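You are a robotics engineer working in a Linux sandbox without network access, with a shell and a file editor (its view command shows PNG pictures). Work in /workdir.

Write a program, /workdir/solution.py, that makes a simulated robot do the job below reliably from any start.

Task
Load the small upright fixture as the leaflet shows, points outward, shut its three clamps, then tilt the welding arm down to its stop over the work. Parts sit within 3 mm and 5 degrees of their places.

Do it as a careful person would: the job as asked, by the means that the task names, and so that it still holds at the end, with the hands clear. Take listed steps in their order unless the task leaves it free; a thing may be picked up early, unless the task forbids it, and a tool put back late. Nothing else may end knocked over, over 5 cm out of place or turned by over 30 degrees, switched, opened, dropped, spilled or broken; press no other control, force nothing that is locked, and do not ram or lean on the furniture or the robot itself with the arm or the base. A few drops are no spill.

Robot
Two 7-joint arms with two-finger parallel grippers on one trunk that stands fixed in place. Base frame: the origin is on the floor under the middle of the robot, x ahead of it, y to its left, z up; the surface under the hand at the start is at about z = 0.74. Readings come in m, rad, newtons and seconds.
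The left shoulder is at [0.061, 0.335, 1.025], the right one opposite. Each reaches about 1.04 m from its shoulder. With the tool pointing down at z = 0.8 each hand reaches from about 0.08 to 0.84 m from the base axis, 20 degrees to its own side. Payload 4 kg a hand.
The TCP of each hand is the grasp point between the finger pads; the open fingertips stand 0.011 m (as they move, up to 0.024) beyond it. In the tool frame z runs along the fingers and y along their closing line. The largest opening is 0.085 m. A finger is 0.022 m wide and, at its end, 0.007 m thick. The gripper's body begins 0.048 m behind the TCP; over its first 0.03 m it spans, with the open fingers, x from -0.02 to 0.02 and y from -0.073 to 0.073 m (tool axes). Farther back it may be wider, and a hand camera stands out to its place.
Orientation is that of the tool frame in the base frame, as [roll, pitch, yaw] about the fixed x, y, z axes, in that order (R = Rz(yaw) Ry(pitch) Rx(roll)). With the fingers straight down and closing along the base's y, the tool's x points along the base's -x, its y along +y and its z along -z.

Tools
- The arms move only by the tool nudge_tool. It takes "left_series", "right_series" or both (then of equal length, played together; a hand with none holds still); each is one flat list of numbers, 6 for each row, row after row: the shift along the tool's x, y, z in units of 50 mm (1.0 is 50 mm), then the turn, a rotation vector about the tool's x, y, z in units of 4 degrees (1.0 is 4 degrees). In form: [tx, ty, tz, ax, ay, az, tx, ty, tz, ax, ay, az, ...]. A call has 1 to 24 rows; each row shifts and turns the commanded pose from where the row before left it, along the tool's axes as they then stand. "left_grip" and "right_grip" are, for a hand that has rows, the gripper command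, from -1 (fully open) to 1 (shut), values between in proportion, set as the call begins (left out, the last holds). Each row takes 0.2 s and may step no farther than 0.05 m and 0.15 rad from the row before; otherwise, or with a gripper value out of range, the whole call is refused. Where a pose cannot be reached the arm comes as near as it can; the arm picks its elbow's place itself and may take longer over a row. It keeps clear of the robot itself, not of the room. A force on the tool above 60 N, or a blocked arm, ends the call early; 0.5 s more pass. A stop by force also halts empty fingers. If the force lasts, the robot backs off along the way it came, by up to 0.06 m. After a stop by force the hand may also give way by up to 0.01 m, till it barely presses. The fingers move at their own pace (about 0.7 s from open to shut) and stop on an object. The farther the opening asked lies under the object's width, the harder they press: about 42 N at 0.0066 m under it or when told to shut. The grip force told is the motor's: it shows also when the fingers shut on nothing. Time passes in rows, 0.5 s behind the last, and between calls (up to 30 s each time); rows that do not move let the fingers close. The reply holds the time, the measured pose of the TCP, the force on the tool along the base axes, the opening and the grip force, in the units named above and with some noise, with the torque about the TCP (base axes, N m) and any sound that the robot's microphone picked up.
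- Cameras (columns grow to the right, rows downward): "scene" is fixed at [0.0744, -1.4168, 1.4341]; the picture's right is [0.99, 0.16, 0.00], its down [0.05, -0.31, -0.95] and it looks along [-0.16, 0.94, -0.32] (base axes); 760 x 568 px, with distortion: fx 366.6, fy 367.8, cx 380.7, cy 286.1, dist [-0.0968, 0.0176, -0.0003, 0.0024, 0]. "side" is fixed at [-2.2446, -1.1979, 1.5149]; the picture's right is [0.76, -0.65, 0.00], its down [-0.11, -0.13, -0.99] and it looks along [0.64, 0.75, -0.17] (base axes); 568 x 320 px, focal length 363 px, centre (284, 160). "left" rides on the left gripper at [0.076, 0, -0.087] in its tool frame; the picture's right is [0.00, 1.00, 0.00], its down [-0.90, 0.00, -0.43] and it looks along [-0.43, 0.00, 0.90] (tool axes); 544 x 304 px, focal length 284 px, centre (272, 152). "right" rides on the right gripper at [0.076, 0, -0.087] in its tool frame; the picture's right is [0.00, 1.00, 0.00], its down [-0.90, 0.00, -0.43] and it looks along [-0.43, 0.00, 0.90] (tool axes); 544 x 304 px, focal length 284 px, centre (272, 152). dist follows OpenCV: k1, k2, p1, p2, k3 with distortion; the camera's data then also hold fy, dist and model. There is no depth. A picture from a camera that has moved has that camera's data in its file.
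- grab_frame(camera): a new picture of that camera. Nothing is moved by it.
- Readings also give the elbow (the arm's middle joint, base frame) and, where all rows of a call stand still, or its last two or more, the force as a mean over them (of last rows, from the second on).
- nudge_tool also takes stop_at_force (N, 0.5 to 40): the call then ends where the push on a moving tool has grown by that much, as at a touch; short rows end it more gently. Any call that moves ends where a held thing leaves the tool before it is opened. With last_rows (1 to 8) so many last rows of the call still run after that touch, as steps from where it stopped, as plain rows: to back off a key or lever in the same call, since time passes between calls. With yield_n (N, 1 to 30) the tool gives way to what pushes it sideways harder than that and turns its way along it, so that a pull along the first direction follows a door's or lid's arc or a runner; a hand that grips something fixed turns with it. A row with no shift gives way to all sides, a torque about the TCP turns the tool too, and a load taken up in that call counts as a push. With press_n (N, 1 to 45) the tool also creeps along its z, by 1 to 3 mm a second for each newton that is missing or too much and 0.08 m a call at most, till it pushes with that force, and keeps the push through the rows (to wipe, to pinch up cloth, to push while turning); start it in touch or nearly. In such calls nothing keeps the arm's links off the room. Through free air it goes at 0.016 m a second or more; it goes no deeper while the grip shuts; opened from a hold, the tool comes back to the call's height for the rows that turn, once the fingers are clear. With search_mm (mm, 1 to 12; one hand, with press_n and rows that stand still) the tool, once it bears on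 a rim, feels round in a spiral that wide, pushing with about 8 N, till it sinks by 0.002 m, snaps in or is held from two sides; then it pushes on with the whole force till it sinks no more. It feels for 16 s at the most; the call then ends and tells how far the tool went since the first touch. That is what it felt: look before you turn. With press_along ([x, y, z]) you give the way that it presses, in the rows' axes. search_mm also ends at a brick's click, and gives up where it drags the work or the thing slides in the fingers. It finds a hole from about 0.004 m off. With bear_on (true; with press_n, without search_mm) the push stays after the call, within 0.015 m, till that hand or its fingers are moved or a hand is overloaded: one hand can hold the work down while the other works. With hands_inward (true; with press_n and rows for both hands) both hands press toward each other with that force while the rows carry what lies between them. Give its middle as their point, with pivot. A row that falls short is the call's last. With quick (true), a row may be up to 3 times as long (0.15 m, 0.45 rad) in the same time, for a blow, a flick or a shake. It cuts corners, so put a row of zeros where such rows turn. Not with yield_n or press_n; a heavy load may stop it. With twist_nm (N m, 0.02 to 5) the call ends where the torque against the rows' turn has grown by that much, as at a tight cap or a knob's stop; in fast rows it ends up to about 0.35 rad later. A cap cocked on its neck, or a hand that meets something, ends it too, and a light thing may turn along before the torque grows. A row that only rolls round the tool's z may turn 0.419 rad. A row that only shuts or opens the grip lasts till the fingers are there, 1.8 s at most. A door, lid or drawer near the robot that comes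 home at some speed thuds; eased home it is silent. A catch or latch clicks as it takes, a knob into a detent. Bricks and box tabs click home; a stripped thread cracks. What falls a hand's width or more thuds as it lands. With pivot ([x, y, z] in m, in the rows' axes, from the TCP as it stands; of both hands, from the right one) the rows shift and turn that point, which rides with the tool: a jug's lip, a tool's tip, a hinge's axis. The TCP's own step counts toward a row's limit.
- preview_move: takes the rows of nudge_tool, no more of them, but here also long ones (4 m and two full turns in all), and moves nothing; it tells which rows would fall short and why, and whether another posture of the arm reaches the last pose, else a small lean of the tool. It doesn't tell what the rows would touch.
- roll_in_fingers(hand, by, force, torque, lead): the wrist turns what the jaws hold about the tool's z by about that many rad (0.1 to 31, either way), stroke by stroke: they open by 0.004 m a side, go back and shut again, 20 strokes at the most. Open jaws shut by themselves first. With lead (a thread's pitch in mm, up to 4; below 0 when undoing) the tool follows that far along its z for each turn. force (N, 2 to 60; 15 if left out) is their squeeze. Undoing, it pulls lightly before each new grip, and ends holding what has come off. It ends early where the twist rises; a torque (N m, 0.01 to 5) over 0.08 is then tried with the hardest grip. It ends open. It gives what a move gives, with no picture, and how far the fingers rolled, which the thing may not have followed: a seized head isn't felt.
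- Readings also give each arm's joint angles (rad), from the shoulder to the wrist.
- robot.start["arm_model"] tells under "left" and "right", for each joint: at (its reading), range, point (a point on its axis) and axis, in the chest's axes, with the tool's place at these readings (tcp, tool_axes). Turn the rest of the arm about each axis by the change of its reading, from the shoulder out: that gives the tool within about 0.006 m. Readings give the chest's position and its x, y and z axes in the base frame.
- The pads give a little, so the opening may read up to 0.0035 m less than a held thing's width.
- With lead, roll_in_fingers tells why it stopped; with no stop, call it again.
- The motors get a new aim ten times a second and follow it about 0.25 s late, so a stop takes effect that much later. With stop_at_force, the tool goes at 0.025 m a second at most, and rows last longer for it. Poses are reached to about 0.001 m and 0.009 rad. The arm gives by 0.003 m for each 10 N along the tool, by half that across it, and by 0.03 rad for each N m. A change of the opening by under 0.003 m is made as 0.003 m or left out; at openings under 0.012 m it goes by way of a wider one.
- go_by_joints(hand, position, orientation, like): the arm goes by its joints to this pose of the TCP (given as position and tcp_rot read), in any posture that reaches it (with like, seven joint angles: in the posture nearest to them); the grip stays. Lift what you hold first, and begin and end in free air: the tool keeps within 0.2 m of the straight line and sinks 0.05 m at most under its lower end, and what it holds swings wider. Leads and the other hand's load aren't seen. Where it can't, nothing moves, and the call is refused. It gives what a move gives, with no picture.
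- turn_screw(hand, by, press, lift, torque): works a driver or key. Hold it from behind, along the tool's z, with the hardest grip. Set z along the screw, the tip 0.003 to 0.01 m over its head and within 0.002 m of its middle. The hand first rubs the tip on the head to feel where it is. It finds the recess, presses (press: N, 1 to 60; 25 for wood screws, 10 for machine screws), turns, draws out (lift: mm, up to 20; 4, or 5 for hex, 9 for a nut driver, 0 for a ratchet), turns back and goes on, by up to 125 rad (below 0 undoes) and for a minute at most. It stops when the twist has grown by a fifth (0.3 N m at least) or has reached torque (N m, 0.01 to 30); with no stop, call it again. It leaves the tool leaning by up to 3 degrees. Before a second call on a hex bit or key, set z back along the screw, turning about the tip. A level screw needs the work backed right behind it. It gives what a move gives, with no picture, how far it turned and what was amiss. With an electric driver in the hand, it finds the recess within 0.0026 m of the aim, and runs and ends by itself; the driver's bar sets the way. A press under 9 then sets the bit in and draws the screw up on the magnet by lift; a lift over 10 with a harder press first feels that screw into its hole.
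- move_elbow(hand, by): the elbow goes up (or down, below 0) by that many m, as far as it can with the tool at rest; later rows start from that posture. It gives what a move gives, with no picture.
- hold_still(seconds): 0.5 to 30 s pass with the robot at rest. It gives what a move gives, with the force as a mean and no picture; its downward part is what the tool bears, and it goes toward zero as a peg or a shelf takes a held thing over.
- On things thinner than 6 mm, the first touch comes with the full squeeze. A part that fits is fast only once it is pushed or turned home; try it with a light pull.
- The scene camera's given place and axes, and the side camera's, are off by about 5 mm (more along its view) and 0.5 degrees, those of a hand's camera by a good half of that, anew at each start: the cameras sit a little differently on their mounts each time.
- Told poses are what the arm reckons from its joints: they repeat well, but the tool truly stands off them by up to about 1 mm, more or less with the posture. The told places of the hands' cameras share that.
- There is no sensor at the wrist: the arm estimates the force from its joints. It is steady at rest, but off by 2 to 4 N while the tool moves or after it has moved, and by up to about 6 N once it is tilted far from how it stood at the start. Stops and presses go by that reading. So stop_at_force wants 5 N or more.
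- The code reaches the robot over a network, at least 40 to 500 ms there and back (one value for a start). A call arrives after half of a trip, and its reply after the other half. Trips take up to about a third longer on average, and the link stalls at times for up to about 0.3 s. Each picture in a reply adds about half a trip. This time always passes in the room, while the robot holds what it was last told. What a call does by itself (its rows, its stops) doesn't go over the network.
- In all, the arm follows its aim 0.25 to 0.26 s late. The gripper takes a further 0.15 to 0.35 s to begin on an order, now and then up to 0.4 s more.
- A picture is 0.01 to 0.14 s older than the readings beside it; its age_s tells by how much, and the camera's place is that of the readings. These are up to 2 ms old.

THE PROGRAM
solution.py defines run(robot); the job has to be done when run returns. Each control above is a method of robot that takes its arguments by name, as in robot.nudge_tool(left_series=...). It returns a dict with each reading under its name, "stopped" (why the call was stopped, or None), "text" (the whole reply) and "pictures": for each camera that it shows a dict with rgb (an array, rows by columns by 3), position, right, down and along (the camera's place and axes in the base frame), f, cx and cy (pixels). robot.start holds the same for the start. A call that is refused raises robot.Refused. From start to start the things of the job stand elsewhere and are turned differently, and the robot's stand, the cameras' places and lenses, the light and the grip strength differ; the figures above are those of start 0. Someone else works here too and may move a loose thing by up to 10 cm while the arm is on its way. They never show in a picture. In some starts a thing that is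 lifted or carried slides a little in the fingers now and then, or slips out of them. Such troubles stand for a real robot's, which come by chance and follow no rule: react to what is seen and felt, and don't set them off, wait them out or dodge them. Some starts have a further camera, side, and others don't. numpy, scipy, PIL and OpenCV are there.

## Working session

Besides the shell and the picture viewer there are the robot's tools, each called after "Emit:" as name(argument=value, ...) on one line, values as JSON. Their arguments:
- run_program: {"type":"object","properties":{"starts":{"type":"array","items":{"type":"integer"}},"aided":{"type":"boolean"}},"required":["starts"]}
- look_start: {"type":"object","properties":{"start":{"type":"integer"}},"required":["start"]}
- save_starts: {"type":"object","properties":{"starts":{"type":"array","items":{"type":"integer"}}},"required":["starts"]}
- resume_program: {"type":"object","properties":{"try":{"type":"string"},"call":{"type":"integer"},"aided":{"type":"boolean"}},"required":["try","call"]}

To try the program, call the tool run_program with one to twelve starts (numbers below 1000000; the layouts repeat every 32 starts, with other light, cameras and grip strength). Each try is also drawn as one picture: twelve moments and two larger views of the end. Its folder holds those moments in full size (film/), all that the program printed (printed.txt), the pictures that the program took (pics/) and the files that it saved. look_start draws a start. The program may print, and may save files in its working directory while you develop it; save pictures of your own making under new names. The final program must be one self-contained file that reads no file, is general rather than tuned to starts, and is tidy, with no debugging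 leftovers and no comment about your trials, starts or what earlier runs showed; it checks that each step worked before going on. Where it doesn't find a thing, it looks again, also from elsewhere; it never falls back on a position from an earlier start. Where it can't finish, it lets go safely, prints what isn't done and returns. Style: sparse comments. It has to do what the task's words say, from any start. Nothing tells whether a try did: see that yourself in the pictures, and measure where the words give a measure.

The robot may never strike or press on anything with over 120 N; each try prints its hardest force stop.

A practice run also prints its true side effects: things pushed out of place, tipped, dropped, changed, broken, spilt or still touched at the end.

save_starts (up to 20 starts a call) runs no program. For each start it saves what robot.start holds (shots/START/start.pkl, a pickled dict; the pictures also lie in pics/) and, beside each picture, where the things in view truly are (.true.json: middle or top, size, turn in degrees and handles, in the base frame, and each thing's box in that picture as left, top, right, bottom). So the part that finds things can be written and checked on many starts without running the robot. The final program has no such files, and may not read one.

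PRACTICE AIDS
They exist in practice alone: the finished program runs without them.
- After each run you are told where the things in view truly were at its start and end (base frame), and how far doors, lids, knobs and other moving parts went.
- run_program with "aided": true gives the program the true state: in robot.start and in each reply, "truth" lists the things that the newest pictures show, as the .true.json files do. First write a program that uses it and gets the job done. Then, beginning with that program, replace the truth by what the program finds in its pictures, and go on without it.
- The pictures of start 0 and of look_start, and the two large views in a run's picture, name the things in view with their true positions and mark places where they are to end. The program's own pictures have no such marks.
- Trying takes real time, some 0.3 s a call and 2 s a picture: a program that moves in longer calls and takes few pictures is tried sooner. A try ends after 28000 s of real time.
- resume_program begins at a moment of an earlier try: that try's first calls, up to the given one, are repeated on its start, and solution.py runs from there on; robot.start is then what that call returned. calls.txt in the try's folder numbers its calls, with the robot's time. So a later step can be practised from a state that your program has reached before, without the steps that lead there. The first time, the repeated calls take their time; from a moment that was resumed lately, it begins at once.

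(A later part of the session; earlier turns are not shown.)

```bash
cd /workdir; cat dev/src/10_geom.py dev/src/20_model.py dev/src/25_parts.py
```

```text
"""Loads the upright fixture, shuts its clamps and tilts the welding arm down.

Lengths are in mm, angles in degrees, poses are 4 x 4 matrices. The world frame is the fixture's:
origin on the bench between the nests, x toward the welding arm, y to the left, z up.
"""
import heapq
import itertools
import math
from collections import Counter, namedtuple
from contextlib import suppress
from dataclasses import dataclass, replace
from functools import cached_property, lru_cache, partial

import cv2
import numpy as np
from numpy.linalg import inv, norm
from scipy.spatial import ConvexHull
from scipy.spatial.transform import Rotation


class Setback(Exception):
    """A step did not work out; the job goes on from what a new look shows."""


class Lost(Setback):
    """A part is not where it was thought to be."""

    def __init__(self, part, how='is not where it was'):
        super().__init__(f'the {part.kind.name} {how}')
        self.part = part


class Missing(Exception):
    """A search has found nothing."""


class NoWay(Setback):
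    """No motion was found for a step; nothing has been touched."""


# ---------------------------------------------------------------- geometry

CORNERS = np.array(list(itertools.product((-1., 1.), repeat=3)))


def unit(v):
    return v / np.maximum(norm(v, axis=-1, keepdims=True), 1e-9)


def frame(axes, origin=(0, 0, 0)):
    pose = np.eye(4)
    pose[:3, :3], pose[:3, 3] = axes, origin
    return pose


def shift(x=0., y=0., z=0.):
    return frame(np.eye(3), (x, y, z))


def twist(v):
    return frame(cv2.Rodrigues(np.radians(np.array(v[3:6], float)))[0], v[:3])


def turn(x=0., y=0., z=0.):
    return twist((0, 0, 0, x, y, z))


def about(point, rotation):
    return shift(*point) @ rotation @ inv(shift(*point))


def change(a, b):
    """Shift and rotation vector from pose a to pose b, in a's axes."""
    d = inv(a) @ b
    return np.r_[d[:3, 3], Rotation.from_matrix(d[:3, :3]).as_rotvec(degrees=True)]


def apart(a, b):
    d = change(a, b)
    return norm(d[:3]), norm(d[3:])


def carry(pose, points):
    return np.asarray(points, float) @ pose[:3, :3].T + pose[:3, 3]


def dense(path, step, angle):
    """The poses along a path, at most step and angle apart."""
    poses = [path[0]]
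    for a, b in zip(path, path[1:]):
        d = change(a, b)
        n = max(1, int(np.ceil(max(norm(d[:3]) / step, norm(d[3:]) / angle) - 1e-6)))
        poses += [a @ twist(d * k / n) for k in range(1, n + 1)]
    return np.array(poses)


def straightened(path):
    """A path without the poses at which it just goes on as before."""
    bends = [b for a, b, c in zip(path, path[1:], path[2:]) if norm(change(a, b) - change(b, c)) > 0.01]
    return path[:1] + bends + path[1:][-1:]


def box(x0, x1, y0, y1, z0, z1):
    """A box is the matrix that maps the cube CORNERS onto it."""
    low, high = np.array([x0, y0, z0]), np.array([x1, y1, z1])
    return frame(np.diag(np.abs(high - low) / 2), (low + high) / 2)


def rod(a, b, wide, thick=None):
    a, b = np.asarray(a, float), np.asarray(b, float)
    side = unit(np.cross(b - a, (1, 1e-4, 1e-3)))
    rods = np.zeros(a.shape[:-1] + (4, 4))
    rods[..., :3, :] = np.stack([np.cross(side, unit(b - a)) * wide, side * (thick or wide),
                                 (b - a) / 2, (a + b) / 2], -1)
    rods[..., 3, 3] = 1
    return rods


def gaps(boxes, others, reach):
    """For each row of boxes, its least separation from the others, capped at reach."""
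    flat = boxes.reshape(-1, 4, 4)
    size, other_size = np.abs(flat[:, :3, :3]).sum(2) + reach, np.abs(others[:, :3, :3]).sum(2)
    near = np.ones((len(flat), len(others)), bool)
    for k in range(3):
        near &= np.abs(flat[:, k, 3, None] - others[:, k, 3]) < size[:, k, None] + other_size[:, k]
    i, j = np.nonzero(near)
    a, b = flat[i, :3, :3], others[j, :3, :3]
    u, v = unit(a.transpose(0, 2, 1)), unit(b.transpose(0, 2, 1))
    axes = unit(np.concatenate([u, v, np.cross(u[:, :, None], v[:, None]).reshape(-1, 9, 3) + 1e-7], 1))
    between = np.abs(axes @ (flat[i, :3, 3:] - others[j, :3, 3:]))[..., 0]
    least = np.full(len(flat), float(reach))
    np.minimum.at(least, i, (between - np.abs(axes @ a).sum(2) - np.abs(axes @ b).sum(2)).max(1))
    return least.reshape(len(boxes), -1).min(1)


def lowest(boxes):
    """For each row of boxes, the height of its lowest corner."""
    return (boxes[..., 2, 3] - np.abs(boxes[..., 2, :3]).sum(-1)).min(-1)


def hidden(points, eye, boxes, skin=0.8):
    """Which points the boxes, shrunk by skin, hide from the eye."""
    to_cube = inv(boxes)
    start = np.einsum('bij,pj->pbi', to_cube[:, :3, :3], points) + to_cube[:, :3, 3]
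    ray = to_cube[:, :3, :3] @ eye + to_cube[:, :3, 3] - start + 1e-9
    half = np.maximum(1 - skin / norm(boxes[:, :3, :3], axis=1), 0.2)
    a, b = (-half - start) / ray, (half - start) / ray
    return (np.minimum(a, b).max(2).clip(0, None) < np.maximum(a, b).min(2).clip(None, 1)).any(1)


def edges_of(vertices):
    """A convex solid's edges: two ends, two face normals, and (shows as an outline, shows as a crease, slack)."""
    vertices = np.array(vertices, float)
    hull = ConvexHull(vertices)
    normals = hull.equations[:, :3]
    return np.array([[*vertices[np.intersect1d(hull.simplices[i], hull.simplices[j])], normals[i], normals[j],
                      (1, normals[i] @ normals[j] < 0.5, 0)]
                     for i in range(len(normals)) for j in hull.neighbors[i]
                     if j < i and normals[i] @ normals[j] < 0.999])


def line_edges(corners, normal, slack=0.):
    """The edges along a run of corners, which show from the side that the normal points to."""
    return np.array([[a, b, normal, normal, (0, 1, slack)] for a, b in zip(corners, corners[1:])], float)


def box_edges(boxes):
    return np.concatenate([edges_of(carry(b, CORNERS)) for b in boxes])
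# ---------------------------------------------------------------- the hand

DOWN = turn(y=180)
OPEN = 85.
PADS = np.array([0., 0, 13])


def tip(width):
    """How far the fingertips stand beyond the TCP at an opening."""
    return 23.9 - 0.93 * (56.94 - np.sqrt(57.15 ** 2 - (width / 2 - 4.9) ** 2))


@lru_cache(None)
def hand_boxes(width):
    t, h, k = tip(width), width / 2, width / OPEN
    finger = [box(-11, 11, h, h + 7.5, t - 38, t), box(-11, 11, h, h + 14, t - 38, t - 6),
              box(-14, 14, h, h + 22, t - 55, t - 38), rod((0, h + 8, t - 45), (0, 13, -80), 20, 6),
              rod((0, h + 17 + 6 * k, t - 48), (0, 55 + 11 * k, -66 - 20 * k), 14, 8)]
    body = [box(-20, 20, -44, 44, -100, -48), box(-52, -30, -19, 19, -117, -80),
            box(35, 66, -6, 6, -122, -98), rod((73.1, 0, -86), (84.8, 0, -106.8), 13.5, 15),
            box(35, 73, -46, 46, -160, -134), box(-25, 25, -55, 55, -195, -155)]
    wrist = [turn(z=a) @ box(-41, 41, -17, 17, -300, -92) for a in (0, 45, 90, 135)]
    return np.array(finger + [turn(z=180) @ b for b in finger] + body + wrist)


PAD_EDGES = np.concatenate([line_edges(np.multiply(corners, (1, side, 1)), (1, 0, -1)) for side in (1, -1) for corners in (
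    [(11, 44.25, -25.9), (11, 49.5, -25.9), (11, 49.5, 8.3), (11, 44.25, 8.3), (11, 44.25, -25.9)],
    [(9.3, 42.5, 10.8), (-10.5, 42.5, 10.8), (-10.5, 42.5, -20)])])


# ---------------------------------------------------------------- the fixture

MIRROR = np.diag([1., -1, 1, 1])
NEST_Y, NEST_Z = 75.2, 29.8


def both(boxes):
    return list(boxes) + [MIRROR @ b for b in boxes]


BARS = both([shift(y=NEST_Y) @ turn(z=a) @ box(26.2, 32.2, -18, 18, NEST_Z, 33.2) for a in (0, 90, 180, 270)])
STOPS = both([box(9, 18.9, 57.3, 62.35, 124.5, 178.8)]) + [box(8.4, 18.3, -27.9, 27.9, 69, 84.5)]
PLATES = both([box(-32, 32, NEST_Y - 32, NEST_Y + 32, 25, NEST_Z), box(13.6, 19, 57.4, 167.7, 124.5, 178.4),
               box(19.9, 40.7, 125.2, 145.05, 6.7, 178.3)]) + [
    box(-39.7, 54.9, -169.9, 169.9, 0, 6.7), box(-89.6, 19, -27.5, 27.5, 64, 69),
    box(56, 155.3, -30.1, 54.8, 0, 5.9)]
FITTINGS = both([box(-8, 14, 114, 158, 143, 161), box(10, 14, 114, 130, 136, 168), box(-4, 6, 99, 114, 147, 157),
                 box(-12, 12, NEST_Y - 12, NEST_Y + 12, 6.7, 25)]) + [
    box(-84, -41, -9, 9, 69, 92), box(-56, -41, -16, 16, 69, 73), box(-41, -23.5, -5, 5, 77, 87), box(-46, -20, -12, 12, 6.7, 64),
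    box(105, 145, -14, 44, 5.9, 102)]
FIXTURE = np.array(BARS + STOPS + PLATES + FITTINGS)
FIXTURE_EDGES = box_edges(BARS + STOPS + PLATES)
BENCH = box(-900, 900, -1200, 1200, -100, 0)
BENCH_TOP = (-178, 420, -296, 470)
BEYOND = box(-200, 250, 480, 900, 0, 100)
LEAFLETS = np.array([box(248, 600, -222, 222, 108, 147), rod((286, 0, 120), (480, 0, 386), 40, 222),
                     box(270, 900, 250, 1200, 0, 330), *both([box(245, 600, 194, 222, 0, 110)])])


def on_bench(points):
    return ((points[..., :2] > BENCH_TOP[::2]) & (points[..., :2] < BENCH_TOP[1::2])).all(-1)


def brink(points):
    """How far points lie from the bench's open edges."""
    return (points[..., :2] - BENCH_TOP[::2]).min(-1)


class Lever:
    """A handle that swings about the z axis of its hinge; its x axis points to the grip when it is open."""

    def __init__(self, name, colour, hinge, radius, travel, boxes):
        self.name, self.colour, self.hinge, self.radius, self.travel = name, colour, hinge, radius, travel
        self.shape, self.angle, self.home = np.array(boxes), 0., False

    def pose(self, angle):
        return self.hinge @ turn(z=angle)

    def grip(self, angle):
        return carry(self.pose(angle), (self.radius, 0, 0))

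    def boxes(self):
        return self.pose(self.angle) @ self.shape


def clamp_levers():
    shape = [box(0, 30, -4.5, 4.5, -3.5, 3.5), box(29, 61, -5, 5, -5, 5), box(35, 55, -7, 7, -7, 7)]
    left = shift(-3.5, 148.5, 152) @ turn(z=201.7) @ turn(x=180)
    right = shift(-3.5, -148.5, 152) @ turn(z=158.3)
    middle = shift(-73.5, 0, 87) @ turn(x=90) @ turn(z=67.6)
    return [Lever(name + ' clamp', 'red', hinge, 45, 98, shape)
            for name, hinge in (('left', left), ('right', right), ('middle', middle))]


def welding_arm():
    hinge = shift(125, 8, 85) @ turn(x=90) @ turn(z=90)
    shape = [box(116, 134, -1, 17, 85, 245), box(108, 142, -9, 25, 236, 270), box(114, 136, -3, 19, 268, 317),
             rod((112, -1, 242), (52, -51, 188), 11), rod((135, 15, 250), (172, 38, 272), 11),
             rod((172, 40, 272), (150, 42, 90), 12)]
    return Lever('welding arm', 'orange', hinge, 208, 50, inv(hinge) @ np.array(shape))
# ---------------------------------------------------------------- the parts

class Kind:
    """A part's shape, its symmetries, the ways it can rest on the bench and the ways to take hold of it.
    ways_round are turns of it that look much alike."""

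    def __init__(self, name, width, solids, boxes, symmetries, rests, grasps, edges=None, ways_round=(np.eye(4),)):
        self.name, self.width, self.solids = name, width, [np.array(s, float) for s in solids]
        self.edges = np.concatenate([edges_of(s) for s in solids]) if edges is None else edges
        self.points = np.concatenate(self.solids)
        self.middle = (self.points.min(0) + self.points.max(0)) / 2
        self.boxes, self.symmetries, self.rests, self.ways_round = np.array(boxes), symmetries, rests, ways_round
        self.shades = self.boxes[:len(solids) * (len(solids) > 1)]
        self.grasps = [(cost, pose @ shift(z=-tip(width))) for cost, pose in grasps]

    def every_grasp(self, more=()):
        """The costs and the poses of its grasps, and some more, under each of its symmetries."""
        costs, poses = zip(*[(cost, s @ pose) for s in self.symmetries for cost, pose in (*more, *self.grasps)])
        return np.array(costs), np.array(poses)


class Part:
    def __init__(self, kind, pose):
        self.kind, self.pose, self.slot = kind, pose, None

    @property
    def middle(self):
        return carry(self.pose, self.kind.middle)

    def boxes(self):
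        return self.pose @ self.kind.boxes


def square(half, z):
    return [(a * half, b * half, z) for a in (-1, 1) for b in (-1, 1)]


def tube(half, bore, low, high, slope, placed=np.eye(4)):
    """The corners and the edges of a square tube with rounded corners whose upper end is cut at a slope."""
    def at(x, y, upper):
        return carry(placed, (x, y, high + slope * y if upper else low))

    sides = [turn(z=a)[:2, :2] for a in (0, 90, 180, 270, 0)]
    solid = [at(*side @ (half, y * half), upper) for side in sides[:4] for y in (-0.81, 0.81) for upper in (0, 1)]
    edges = [edges_of(solid)]
    edges[0][:, 4, 2] = np.where(norm(edges[0][:, 0] - edges[0][:, 1], axis=1) > 50, 1.2, 0.25)
    for side, y in itertools.product(sides[:4], (-0.85, 0.85)):
        border = [at(*side @ (half - 0.2, y * half), upper) for upper in (0, 1)]
        edges.append(line_edges(border, placed[:3, :2] @ side[:, 0], 1.2))
    for upper, normal in enumerate(((0, 0, -1), (0, -slope, 1))):
        edges.append(line_edges([at(*side @ (bore, bore), upper) for side in sides], placed[:3, :3] @ normal, 0.25))
    return solid, np.concatenate(edges)


def corner_rise(lean):
    """How far the middle of a leaning fingertip stands above its lowest corner."""
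    return 11 * abs(np.sin(np.radians(lean)))


def foot_kind():
    grasps = [(max(-lean, 2.5 * lean) / 100, shift(lean / 8, 0, 6.8 + corner_rise(lean)) @ turn(y=-lean) @ DOWN)
              for lean in (-50, -45, -40, -32, -22, -11, 0, 11, 22, 32, 40, 45, 50)]
    return Kind('foot', 18.4, [square(25, 0) + square(25, 5), square(9.2, 5) + square(9.2, 18.7) + square(7, 22)],
                [box(-25, 25, -25, 25, 0, 5), box(-9.2, 9.2, -9.2, 9.2, 5, 22)],
                [turn(z=a) for a in (0, 90, 180, 270)], [np.eye(4)], grasps)


def upright_kind():
    solid, edges = tube(12.5, 9.3, 0, 171.3, 1)
    grasps = [(abs(lean) / 60, turn(z=a) @ shift(lean / 8 - 6, 0, 138) @ turn(y=-lean) @ DOWN)
              for a in (0, 180) for lean in (0, 12, 24)]
    for a, lean, z, flip in itertools.product((0, 90, 180, 270), (50, 62, 75, 90, 108, 126), (55, 80, 105, 130, 146), (0, 180)):
        grasps.append((abs(z - 105) / 60 + abs(lean - 62) / 80 + flip / 600, turn(z=a)
                       @ shift(10 - corner_rise(90 - lean), 0, z) @ turn(y=-lean) @ DOWN @ turn(z=flip)))
    ways_round = [about((0, 0, 86), turn(x=b)) @ turn(z=a) for a in (0, 180, 90, 270) for b in (0, 180)]
    lying = [shift(-86, 0, 12.5) @ turn(y=90) @ way for way in ways_round]
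    boxes = [box(-12.5, 12.5, y, 12.5, low, high) for y, low, high in ((-12.5, 0, 160), (-5, 160, 173), (4, 173, 185))]
    return Kind('upright', 25, [solid], boxes, [np.eye(4)], lying, grasps, edges, ways_round)


def cross_kind():
    solid, edges = tube(10, 7.7, -62, 62, 0, turn(x=90))
    grasps = [(abs(y) / 100 + abs(lean) / 60 + (z > -5) * 0.2,
               shift(0, y, z + corner_rise(lean)) @ turn(x=lean) @ turn(z=90) @ DOWN)
              for y in (-50, -40, -32, -24, 0, 24, 36, 50) for lean in (-30, -22, -15, -8, 0, 8, 15, 22, 30) for z in (-7.5, -2)]
    return Kind('cross tube', 20, [solid], [box(-10, 10, -62, 62, -10, 10)],
                [turn(y=a) @ turn(z=b) for a in (0, 90, 180, 270) for b in (0, 180)],
                [shift(z=10) @ turn(z=90)], grasps, edges)


FOOT, UPRIGHT, CROSS = foot_kind(), upright_kind(), cross_kind()
NEEDED = {FOOT: 2, UPRIGHT: 2, CROSS: 1}
```

```bash
cd /workdir; cat dev/src/30_arm.py dev/src/40_see.py
```

```text
# ---------------------------------------------------------------- the arms

STAND = np.array([box(-45, 45, -45, 45, 740, 1700), box(-160, 150, -450, 450, 640, 745)]
                 + both([box(10, 110, 285, 385, 740, 1000)]))


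class Chain:
    """An arm's kinematics in the robot's base frame; joint angles are in rad."""

    def __init__(self, start, name):
        model, chest = start['arm_model'][name], np.array(start['chest position'])
        self.home, self.range = np.array(model['at']), np.array(model['range'])
        self.points, self.axes = (np.array(model['point']) + chest) * 1000, unit(np.array(model['axis']))
        self.tool = frame(Rotation.from_matrix(np.transpose(model['tool_axes'])).as_matrix(),
                          (model['tcp'] + chest) * 1000)
        self.skew = np.array([np.cross(np.eye(3), axis) for axis in self.axes])
        self.straight, points, axes = (a[0] for a in self.forward(np.zeros((1, 7))))
        self.signs = np.sign(np.where(np.arange(7) % 2, axes[:, 1], axes[:, 2]))
        self.shoulder = points[1]
        self.lengths = np.diff(np.r_[points[1::2, 2], self.straight[2, 3]])

    def forward(self, q):
        """Tool poses, joint points and joint axes for rows of joint angles."""
        d = (q - self.home)[..., None, None]
        links = np.tile(np.eye(4), q.shape + (1, 1))
        links[..., :3, :3] += np.sin(d) * self.skew + (1 - np.cos(d)) * (self.skew @ self.skew)
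        links[..., :3, 3] = self.points - (links[..., :3, :3] @ self.points[..., None])[..., 0]
        for k in range(1, 7):
            links[:, k] = links[:, k - 1] @ links[:, k]
        points = (links[..., :3, :3] @ self.points[..., None])[..., 0] + links[..., :3, 3]
        return links[:, 6] @ self.tool, points, (links[..., :3, :3] @ self.axes[..., None])[..., 0]

    def follow(self, q, poses):
        """Joint paths of least motion from each posture in q through the poses, and their worst misses."""
        paths, worst = [], np.zeros(len(q))
        for pose in poses:
            for _ in range(3):
                tool, points, axes = self.forward(q)
                jacobian = np.concatenate([np.cross(axes, tool[:, None, :3, 3] - points) / 1000, axes], 2)
                spin = np.cross(tool[:, :3, :3], pose[:3, :3], axisa=1, axisb=0).sum(1) / 2
                miss = np.c_[(pose[:3, 3] - tool[:, :3, 3]) / 1000, spin]
                square = jacobian.transpose(0, 2, 1) @ jacobian + 1e-5 * np.eye(6)
                q = q + (jacobian @ np.linalg.solve(square, miss[..., None]))[..., 0]
            paths.append(q)
            worst = np.maximum(worst, norm(miss, axis=1))
        return np.stack(paths, 1), worst

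    def span(self, poses):
        """Distances from the shoulder to the wrist."""
        return norm(poses[..., :3, 3] - self.lengths[2] * poses[..., :3, 2] - self.shoulder, axis=-1)

    def postures(self, pose):
        """Postures with the elbow up that come close to a pose."""
        def euler(m):
            a, b = np.arctan2(m[1, 2], m[0, 2]), np.arccos(np.clip(m[2, 2], -1, 1))
            c = np.arctan2(m[2, 1], -m[2, 0])
            return (a, b, c), (a + np.pi, -b, c + np.pi)

        upper, fore, hand = self.lengths
        wrist = pose[:3, 3] - hand * pose[:3, 2] - self.shoulder
        span, way = min(norm(wrist), upper + fore - 1), unit(wrist)
        bend = np.arccos(np.clip((span ** 2 - upper ** 2 - fore ** 2) / (2 * upper * fore), -1, 1))
        lift = np.arctan2(fore * np.sin(bend), upper + fore * np.cos(bend))
        up, found = unit((0, 0, 1) - way * way[2]), []
        for swivel in np.radians(np.arange(-72, 73, 18)):
            z = np.cos(lift) * way + np.sin(lift) * (np.cos(swivel) * up + np.sin(swivel) * np.cross(way, up))
            x = unit(way - z * (way @ z))
            axes = np.c_[x, np.cross(z, x), z]
            rest = (axes @ turn(y=np.degrees(bend))[:3, :3]).T @ pose[:3, :3] @ self.straight[:3, :3].T
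            found += [np.r_[a, bend, b] * self.signs for a in euler(axes) for b in euler(rest)]
        q = (np.array(found) + np.pi) % (2 * np.pi) - np.pi
        return q[self.margin(q) > 0.04]

    def margin(self, q):
        return np.minimum(q - self.range[:, 0], self.range[:, 1] - q).min(-1)


class Arm:
    """One arm with its gripper and camera. 'told' poses are in the robot's frame, 'base' maps them to the world."""

    def __init__(self, robot, name, readings):
        self.robot, self.name, self.readings = robot, name, readings
        self.side = 1 if name == 'left' else -1
        self.chain = Chain(robot.start, name)
        self.base = self.mean_base = shift(-500, 0, -740)
        self.aim = self.told
        self.mount = inv(self.told) @ camera_pose(robot.start['pictures'][name])
        self.lens, self.wood = np.eye(4), None
        self.calibrated = self.parked = False
        self.load = self.hold = self.down = None
        self.refused = []

    def read(self, key):
        return np.array(self.readings[f'{self.name}_{key}'], float)

    @property
    def told(self):
        return frame(Rotation.from_euler('xyz', self.read('tcp_rot')).as_matrix(), self.read('position') * 1000)

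    @property
    def tool(self):
        return self.base @ self.told

    @property
    def joints(self):
        return self.read('joint angles')

    @property
    def width(self):
        return float(self.read('opening') * 1000)

    @property
    def force(self):
        return self.base[:3, :3] @ self.read('wrist_force')

    def boxes(self):
        hand = hand_boxes(round(self.width))
        return hand if self.load is None else np.concatenate([hand, self.hold @ self.load.kind.boxes])

    def links(self, q):
        """Tool poses and the boxes of upper arm and forearm, in the world."""
        tools, points, _ = self.chain.forward(q)
        shoulder, elbow, wrist = points[:, 1], points[:, 3], points[:, 5]
        links = np.stack([rod(shoulder + 0.3 * (elbow - shoulder), elbow + 45 * unit(elbow - shoulder), 50),
                          rod(elbow, wrist + 45 * unit(wrist - elbow), 48)], 1)
        return self.base @ tools, self.base @ links

    def call(self, control, **arguments):
        try:
            reply = getattr(self.robot, control)(**arguments)
        except self.robot.Refused as refusal:
            raise NoWay(f'{control} was refused: {refusal}')
        self.readings.update(reply)
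        if self.load is not None:
            self.load.pose = self.tool @ self.hold
        log_call(self, control, arguments, reply)  # DEV
        return reply

    def play(self, poses, **options):
        """Sends told poses as rows; returns why the motion ended early, if it did."""
        for first in range(0, len(poses), 24):
            path = [self.aim, *poses[first:first + 24]]
            rows = [change(a, b) / (50, 50, 50, 4, 4, 4) for a, b in zip(path, path[1:])]
            reply = self.call('nudge_tool', **{self.name + '_series': np.ravel(rows).tolist()}, **options)
            distance, angle = apart(path[-1], self.told)
            trouble = reply['stopped'] or ('out of reach' if 'out of reach' in reply['text'] or distance > 20 else None)
            astray = (distance > 2.5 or angle > 1.2) and norm(self.force) < 7
            self.aim = self.told if trouble or astray else path[-1]
            if trouble:
                return trouble
        return None

    def move(self, path, step=30., touch=None, trim=False):
        """Moves through world poses. touch: force that ends it; trim: makes up for the present tracking error."""
        self.parked = False
        to_told = (self.aim @ inv(self.told) if trim else np.eye(4)) @ inv(self.base)
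        stops, poses = [self.aim, *(to_told @ pose for pose in path)], [self.aim]
        for a, b, c in zip(stops, stops[1:], stops[2:] + stops[-1:]):
            poses += list(dense([a, b], step, min(7, 1 + step / 4))[1:])
            if touch is None and unit(change(a, b)) @ unit(change(b, c)) < 0.85:
                poses.append(b)
        return self.play(poses[1:], **({} if touch is None else {'stop_at_force': touch}))

    def go(self, path, **options):
        trouble = self.move(path, **options)
        self.mind_load()
        if trouble:
            raise Setback(trouble)

    def mind_load(self):
        if self.load is not None and self.width < self.load.kind.width - 6:
            part, self.load = self.load, None
            raise Lost(part, 'slipped out')

    def swing(self, q):
        """Goes by the joints to a posture; tells whether the arm is now in it."""
        self.parked = False
        pose = self.chain.forward(q[None])[0][0]
        try:
            reply = self.call('go_by_joints', hand=self.name, position=(pose[:3, 3] / 1000).tolist(), like=q.tolist(),
                              orientation=Rotation.from_matrix(pose[:3, :3]).as_euler('xyz').tolist())
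        except NoWay as refusal:
            log('REFUSED', refusal, self.joints, q, pp(self.base @ pose @ inv(DOWN)))  # DEV
            self.refused.append(q)
            return False
        self.aim = pose if apart(pose, self.told)[0] < 5 else self.told
        if reply['stopped']:
            raise Setback(reply['stopped'])
        log('   swung', q, np.abs(self.joints - q).max().round(2))  # DEV
        return np.abs(self.joints - q).max() < 0.3

    def grip(self, width):
        command = float(np.clip(1 - 2 * width / OPEN, -1, 1))
        self.call('nudge_tool', **{self.name + '_series': [0.] * 30, self.name + '_grip': command})

    def rest(self):
        self.call('hold_still', seconds=0.5)


def camera_pose(picture):
    axes = np.c_[picture['right'], picture['down'], picture['along']]
    return frame(Rotation.from_matrix(axes).as_matrix(), np.array(picture['position']) * 1000)
# ---------------------------------------------------------------- pictures

class View:
    """A hand camera's picture. 'nudge' corrects its place for the arm's error in this very posture."""

    def __init__(self, arm, picture):
        self.arm, self.told, self.nudge = arm, camera_pose(picture), np.zeros(6)
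        self.focal, self.centre = picture['f'], np.array([picture['cx'], picture['cy']]) - 0.5
        self.width = round(arm.width)
        rgb = picture['rgb'].astype(np.float32)
        self.size = rgb.shape[1::-1]
        r, g, b = np.moveaxis(np.log(cv2.GaussianBlur(rgb, (0, 0), 0.8) + 6), 2, 0)
        self.warm, self.pink, self.light = r - b, r - 2 * g + b, g
        r, g, b = np.moveaxis(np.sqrt(rgb + 4), 2, 0) * 18
        self.channels = np.dstack([(r + g + b) / 3, r - b, g - (r + b) / 2])

    @property
    def pose(self):
        return self.arm.mean_base @ self.told @ twist(self.nudge) @ self.arm.lens

    def project(self, points):
        """Pixels of points given in the camera's frame."""
        return points[..., :2] / np.maximum(points[..., 2:], 1) * self.focal + self.centre

    def hand_mask(self):
        return hand_mask(self.width, self.size, self.focal, tuple(self.arm.mount.round(2).ravel()))

    def cover(self, solids, grow=0):
        """The pixels that convex solids, given by their corners in the world, cover."""
        mask = np.zeros(self.size[::-1], np.uint8)
        to_camera = inv(self.pose)
        for corners in solids:
            points = carry(to_camera, corners)
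            if points[:, 2].min() > 15:
                cv2.fillConvexPoly(mask, cv2.convexHull((self.project(points) * 16).astype(np.int32)), 1, shift=4)
        return cv2.dilate(mask, np.ones((2 * grow + 1, 2 * grow + 1))) > 0

    def flatten(self, image, grid, z):
        """An image laid onto the level plane at height z; zero where the picture doesn't reach."""
        points = carry(inv(self.pose), grid.level(z))
        pixels = self.project(points).clip(-9, 9999).astype(np.float32)
        return cv2.remap(image.astype(np.float32), pixels, None, cv2.INTER_LINEAR)

    def colour(self, name):
        yellow = np.minimum((-self.pink - 0.25) / 0.25, (self.warm - 0.75) / 0.3)
        red = np.minimum((self.pink - 0.4) / 0.3, (self.warm - 0.55) / 0.3)
        orange = np.minimum((self.warm - 1.1) / 0.3, (0.75 - np.abs(self.pink)) / 0.2)
        return dict(yellow=yellow, red=red, orange=orange)[name].clip(0, 1) * ~self.hand_mask()

    def edge_samples(self, edges, to_camera, blockers, on_hand=False):
        """Points on a body's visible edges, the edges' directions and slack; all, and the blockers, in its frame."""
        eye = inv(to_camera)[:3, 3]
        ends = carry(to_camera, edges[:, :2])
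        counts = (norm(np.diff(self.project(ends), axis=1)[:, 0], axis=1) / 6).clip(0, 90).astype(int)
        counts *= showing(edges, eye) & (ends[..., 2].min(1) > 15)
        k, points = spread_over(edges, counts)
        pixels = self.project(carry(to_camera, points)).round().astype(int)
        keep = ((pixels > 4) & (pixels < np.array(self.size) - 5)).all(1)
        if not on_hand:
            keep[keep] = ~self.hand_mask()[pixels[keep, 1], pixels[keep, 0]]
        if len(blockers):
            keep[keep] = ~hidden(points[keep], eye, blockers)
        return points[keep], unit(edges[k, 1] - edges[k, 0])[keep], edges[k, 4, 2][keep]

    def edge_pixels(self, points, ways, scale, reach, shade):
        """The picture's edges next to points in the camera's frame: their pixels, normals and weights."""
        pixels = self.project(points)
        tangents = unit(self.project(points + 0.1 * ways) - pixels)
        normals = tangents[:, ::-1] * (1, -1) * scale[:, None]
        across, along = np.arange(-reach - 1, reach + 1.01, 0.25), np.linspace(-2.4, 2.4, 5)
        at = pixels[:, None, None] + across[:, None, None] * normals[:, None, None] + along[:, None] * tangents[:, None, None]
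        strip = cv2.remap(self.channels, at.reshape(len(at), -1, 2).astype(np.float32), None, cv2.INTER_CUBIC,
                          borderMode=cv2.BORDER_REPLICATE).reshape(*at.shape[:3], 3).mean(2)
        slope, across = norm((strip[:, 4:] - strip[:, :-4]) * (shade, 1, 1), axis=2), across[2:-2]
        inner = slope[:, 1:-1]
        peaks = inner * ((inner >= slope[:, :-2]) & (inner > slope[:, 2:])) * np.exp(-1.2 * (across[1:-1] / reach) ** 2)
        best, rows = peaks.argmax(1) + 1, np.arange(len(at))
        a, b, c = (slope[rows, best + k] for k in (-1, 0, 1))
        offset = across[best] + (0.125 * (a - c) / np.minimum(a - 2 * b + c, -1e-6)).clip(-0.25, 0.25)
        return pixels + offset[:, None] * normals, normals / scale[:, None] ** 2, ((b - 2.5) / 9).clip(0, 1) * (peaks.max(1) > 0)

    @cached_property
    def edge_maps(self):
        """For eight directions, how near each pixel is to a clear edge across that direction."""
        smooth = cv2.GaussianBlur(self.channels, (0, 0), 0.7) * np.float32((0.7, 1, 1))
        du, dv = (cv2.Sobel(smooth, -1, *order, scale=1 / 8) for order in ((1, 0), (0, 1)))
        ways = [(np.cos(a), np.sin(a)) for a in np.arange(8) * np.pi / 8]
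        slopes, maps = [norm(du * c + dv * s, axis=2).astype(np.float32) for c, s in ways], []
        for slope, (c, s) in zip(slopes, ways):
            beside = [cv2.warpAffine(slope, np.array([[1, 0, k * c], [0, 1, k * s]]), self.size) for k in (-1, 1)]
            ridge = ((slope - 1.8) / 3.5).clip(0, 1) * (slope >= np.maximum(*beside)) * (slope > 0.9 * np.max(slopes, 0))
            maps.append(np.max([cv2.dilate(ridge, cv2.getStructuringElement(cv2.MORPH_ELLIPSE, (n, n))) * weight
                                for n, weight in ((3, 1), (5, 0.8), (7, 0.5), (9, 0.25))], 0))
        return np.array(maps)

    def scan(self, edges, poses, usable):
        """For many poses of a body in the camera's frame: the weight of its edges that the picture bears out, and of all."""
        counts = np.clip(norm(edges[:, 0] - edges[:, 1], axis=1) // 7, 0, 8).astype(int)
        k, points = spread_over(edges, counts)
        ahead, weights = points + unit(edges[k, 1] - edges[k, 0]), 1 / (1 + 2 * edges[k, 4, 2] ** 2)
        sums = []
        for batch in np.array_split(poses, 1 + len(poses) // 2000):
            eyes = -np.einsum('nji,nj->ni', batch[:, :3, :3], batch[:, :3, 3])
            n, p = np.nonzero(showing(edges, eyes[:, None])[:, k])
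            pixels, next_to = (self.project((q @ batch[:, :3, :3].transpose(0, 2, 1))[n, p] + batch[n, :3, 3])
                               for q in (points, ahead))
            u, v = pixels.round().clip(0, np.array(self.size) - 1).astype(int).T
            weight = weights[p] * usable[v, u] * (np.abs(pixels - self.centre) < self.centre - 3).all(1)
            way = (np.arctan2(*(next_to - pixels).T[::-1]) * 8 / np.pi + 4).round().astype(int) % 8
            sums.append([np.bincount(n, w, len(batch)) for w in (weight * self.edge_maps[way, v, u], weight)])
        return np.concatenate(sums, 1)


def showing(edges, eye):
    facing = (edges[:, 2:4] * (eye - edges[:, 0])[..., None, :]).sum(-1) > 0
    return np.where(facing.all(-1), edges[:, 4, 1], facing.any(-1) * edges[:, 4, 0]) > 0


def spread_over(edges, counts):
    """So many points along each edge, and the edge of each."""
    k = np.repeat(np.arange(len(edges)), counts)
    along = (np.arange(len(k)) - np.repeat(np.cumsum(counts) - counts, counts) + 0.5) / counts[k]
    return k, edges[k, 0] + along[:, None] * (edges[k, 1] - edges[k, 0])


def leaders(poses, scores, points, count, distance=4.):
    """The best scored poses that differ in where they put some points."""
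    order, best = np.argsort(-scores)[:4000], []
    places = points @ poses[order, :3, :3].transpose(0, 2, 1) + poses[order, None, :3, 3]
    while len(order) and len(best) < count:
        best.append(poses[order[0]])
        far = norm(places - places[0], axis=2).max(1) > distance
        order, places = order[far], places[far]
    return best


@lru_cache(None)
def hand_mask(width, size, focal, mount):
    mount = np.reshape(mount, (4, 4))
    u, v = np.meshgrid(*[(np.arange(0, n, 4) + 2 - n / 2) / focal for n in size])
    rays = carry(mount, 300 * np.stack([u.ravel(), v.ravel(), np.ones(u.size)], 1))
    mask = hidden(rays, mount[:3, 3], hand_boxes(width)[:12], -2.5).reshape(u.shape).astype(np.uint8)
    return cv2.dilate(cv2.resize(mask, size, interpolation=cv2.INTER_NEAREST), np.ones((7, 7))) > 0


class Grid:
    def __init__(self, x0, x1, y0, y1, cell):
        self.origin, self.cell = np.array([x0, y0], float), cell
        self.points = np.moveaxis(np.mgrid[x0:x1:cell, y0:y1:cell], 0, 2).astype(float)
        self.shape = self.points.shape[:2]

    def level(self, z):
        return np.dstack([self.points, np.full(self.shape, z)])

    def index(self, points):
        cells = ((np.asarray(points)[..., :2] - self.origin) / self.cell).round().astype(int)
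        return tuple(np.moveaxis(cells.clip(0, np.array(self.shape) - 1), -1, 0))


class Sighting:
    """A body in a view. place(x) gives its pose in the camera's frame for the unknowns x."""

    def __init__(self, view, edges, place, blockers=(), shade=1., on_hand=False):
        self.view, self.edges, self.place = view, edges, place
        self.blockers, self.shade, self.on_hand = blockers, shade, on_hand
        self.count = self.weight = self.support = 0

    def measure(self, x, reach):
        pose = self.place(x)
        self.points, ways, slack = self.view.edge_samples(self.edges, pose, self.blockers, self.on_hand)
        self.count, seen = len(self.points), carry(pose, self.points)
        self.scale = np.hypot(1, slack * self.view.focal / seen[:, 2])
        self.weight = np.sum(self.scale ** -2)
        if self.count:
            self.found = self.view.edge_pixels(seen, ways @ pose[:3, :3].T, self.scale, reach, self.shade)

    def misses(self, x):
        return ((self.view.project(carry(self.place(x), self.points)) - self.found[0]) * self.found[1]).sum(1)


def align(sightings, spread, reaches, x=None):
    """Fits the unknowns, which are expected within spread of zero, to the pictures' edges."""
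    spread = np.array(spread, float)
    x = np.zeros(len(spread)) if x is None else np.array(x, float)
    for reach in reaches:
        for sighting in sightings:
            sighting.measure(x, reach)
        seen = [s for s in sightings if s.count]
        if not seen:
            break
        weights = np.concatenate([s.found[2] for s in seen])
        miss = np.concatenate([s.misses(x) for s in seen])
        slopes = np.stack([np.concatenate([s.misses(x + 0.01 * e) for s in seen]) - miss for e in np.eye(len(x))], 1) / 0.01
        step = np.zeros(len(x))
        for softness in (0.5, 0.35, 0.25, 0.25):
            weighted = slopes.T * weights / (1 + ((miss + slopes @ step) / (softness * reach)) ** 2)
            step = -np.linalg.solve(weighted @ slopes + np.diag(spread ** -2), weighted @ miss + x / spread ** 2)
        x += step
        for s in seen:
            s.support = np.average(np.minimum(2 * s.found[2], 1) * (np.abs(s.misses(x)) < 0.9), weights=s.scale ** -2)
    return x


def support(sightings):
    return sum(s.support * s.weight for s in sightings) / max(1, sum(s.weight for s in sightings))


class Match:
    """A fitted pose. support is the share of its edges that the pictures bear out; evidence also grows with their length."""

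    def __init__(self, pose, sightings):
        self.pose, self.support, self.weight = pose, support(sightings), sum(s.weight for s in sightings)
        self.evidence = self.weight * (self.support - 0.5)


def spot_fixture(views, levers):
    """The fixture's likeliest pose in the world as it is assumed so far, and its score from 0 to 1."""
    grid, pad = Grid(-480, 560, -800, 800, 4), 45
    marks = [('yellow', carry(bar, (0, k, 0))[:2], 33, 1) for bar in BARS for k in (-0.6, 0, 0.6)]
    marks += [('yellow', (13, y), 84, 1) for y in (-20, 0, 20)] + [('yellow', (0, y), 33, -3) for y in (-NEST_Y, NEST_Y)]
    marks += [('yellow', (13, y), z, 1.5) for y in (-60, 60) for z in (140, 170)]
    marks += [('red', lever.grip(0)[:2], round(lever.grip(0)[2]), 4) for lever in levers] + [('orange', (125, 8), 293, 3)]
    layers = {}
    for colour, z in {(m[0], m[2]) for m in marks}:
        layer = np.max([view.flatten(view.colour(colour), grid, z) for view in views], 0)
        layers[colour, z] = cv2.GaussianBlur(cv2.dilate(layer, np.ones((3, 3))), (0, 0), 0.8)
    best = (-1, None)
    for yaw in range(-90, 91, 3):
        score = 0
        for colour, point, z, weight in marks:
            i, j = pad + (turn(z=yaw)[:2, :2] @ point / grid.cell).round().astype(int)
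            score = score + weight * layers[colour, z][i:i - 2 * pad, j:j - 2 * pad]
        i, j = np.unravel_index(score.argmax(), score.shape)
        if score[i, j] > best[0]:
            best = (score[i, j], shift(*grid.points[i + pad, j + pad]) @ turn(z=yaw))
    return best[1], best[0] / sum(m[3] for m in marks if m[3] > 0)
```

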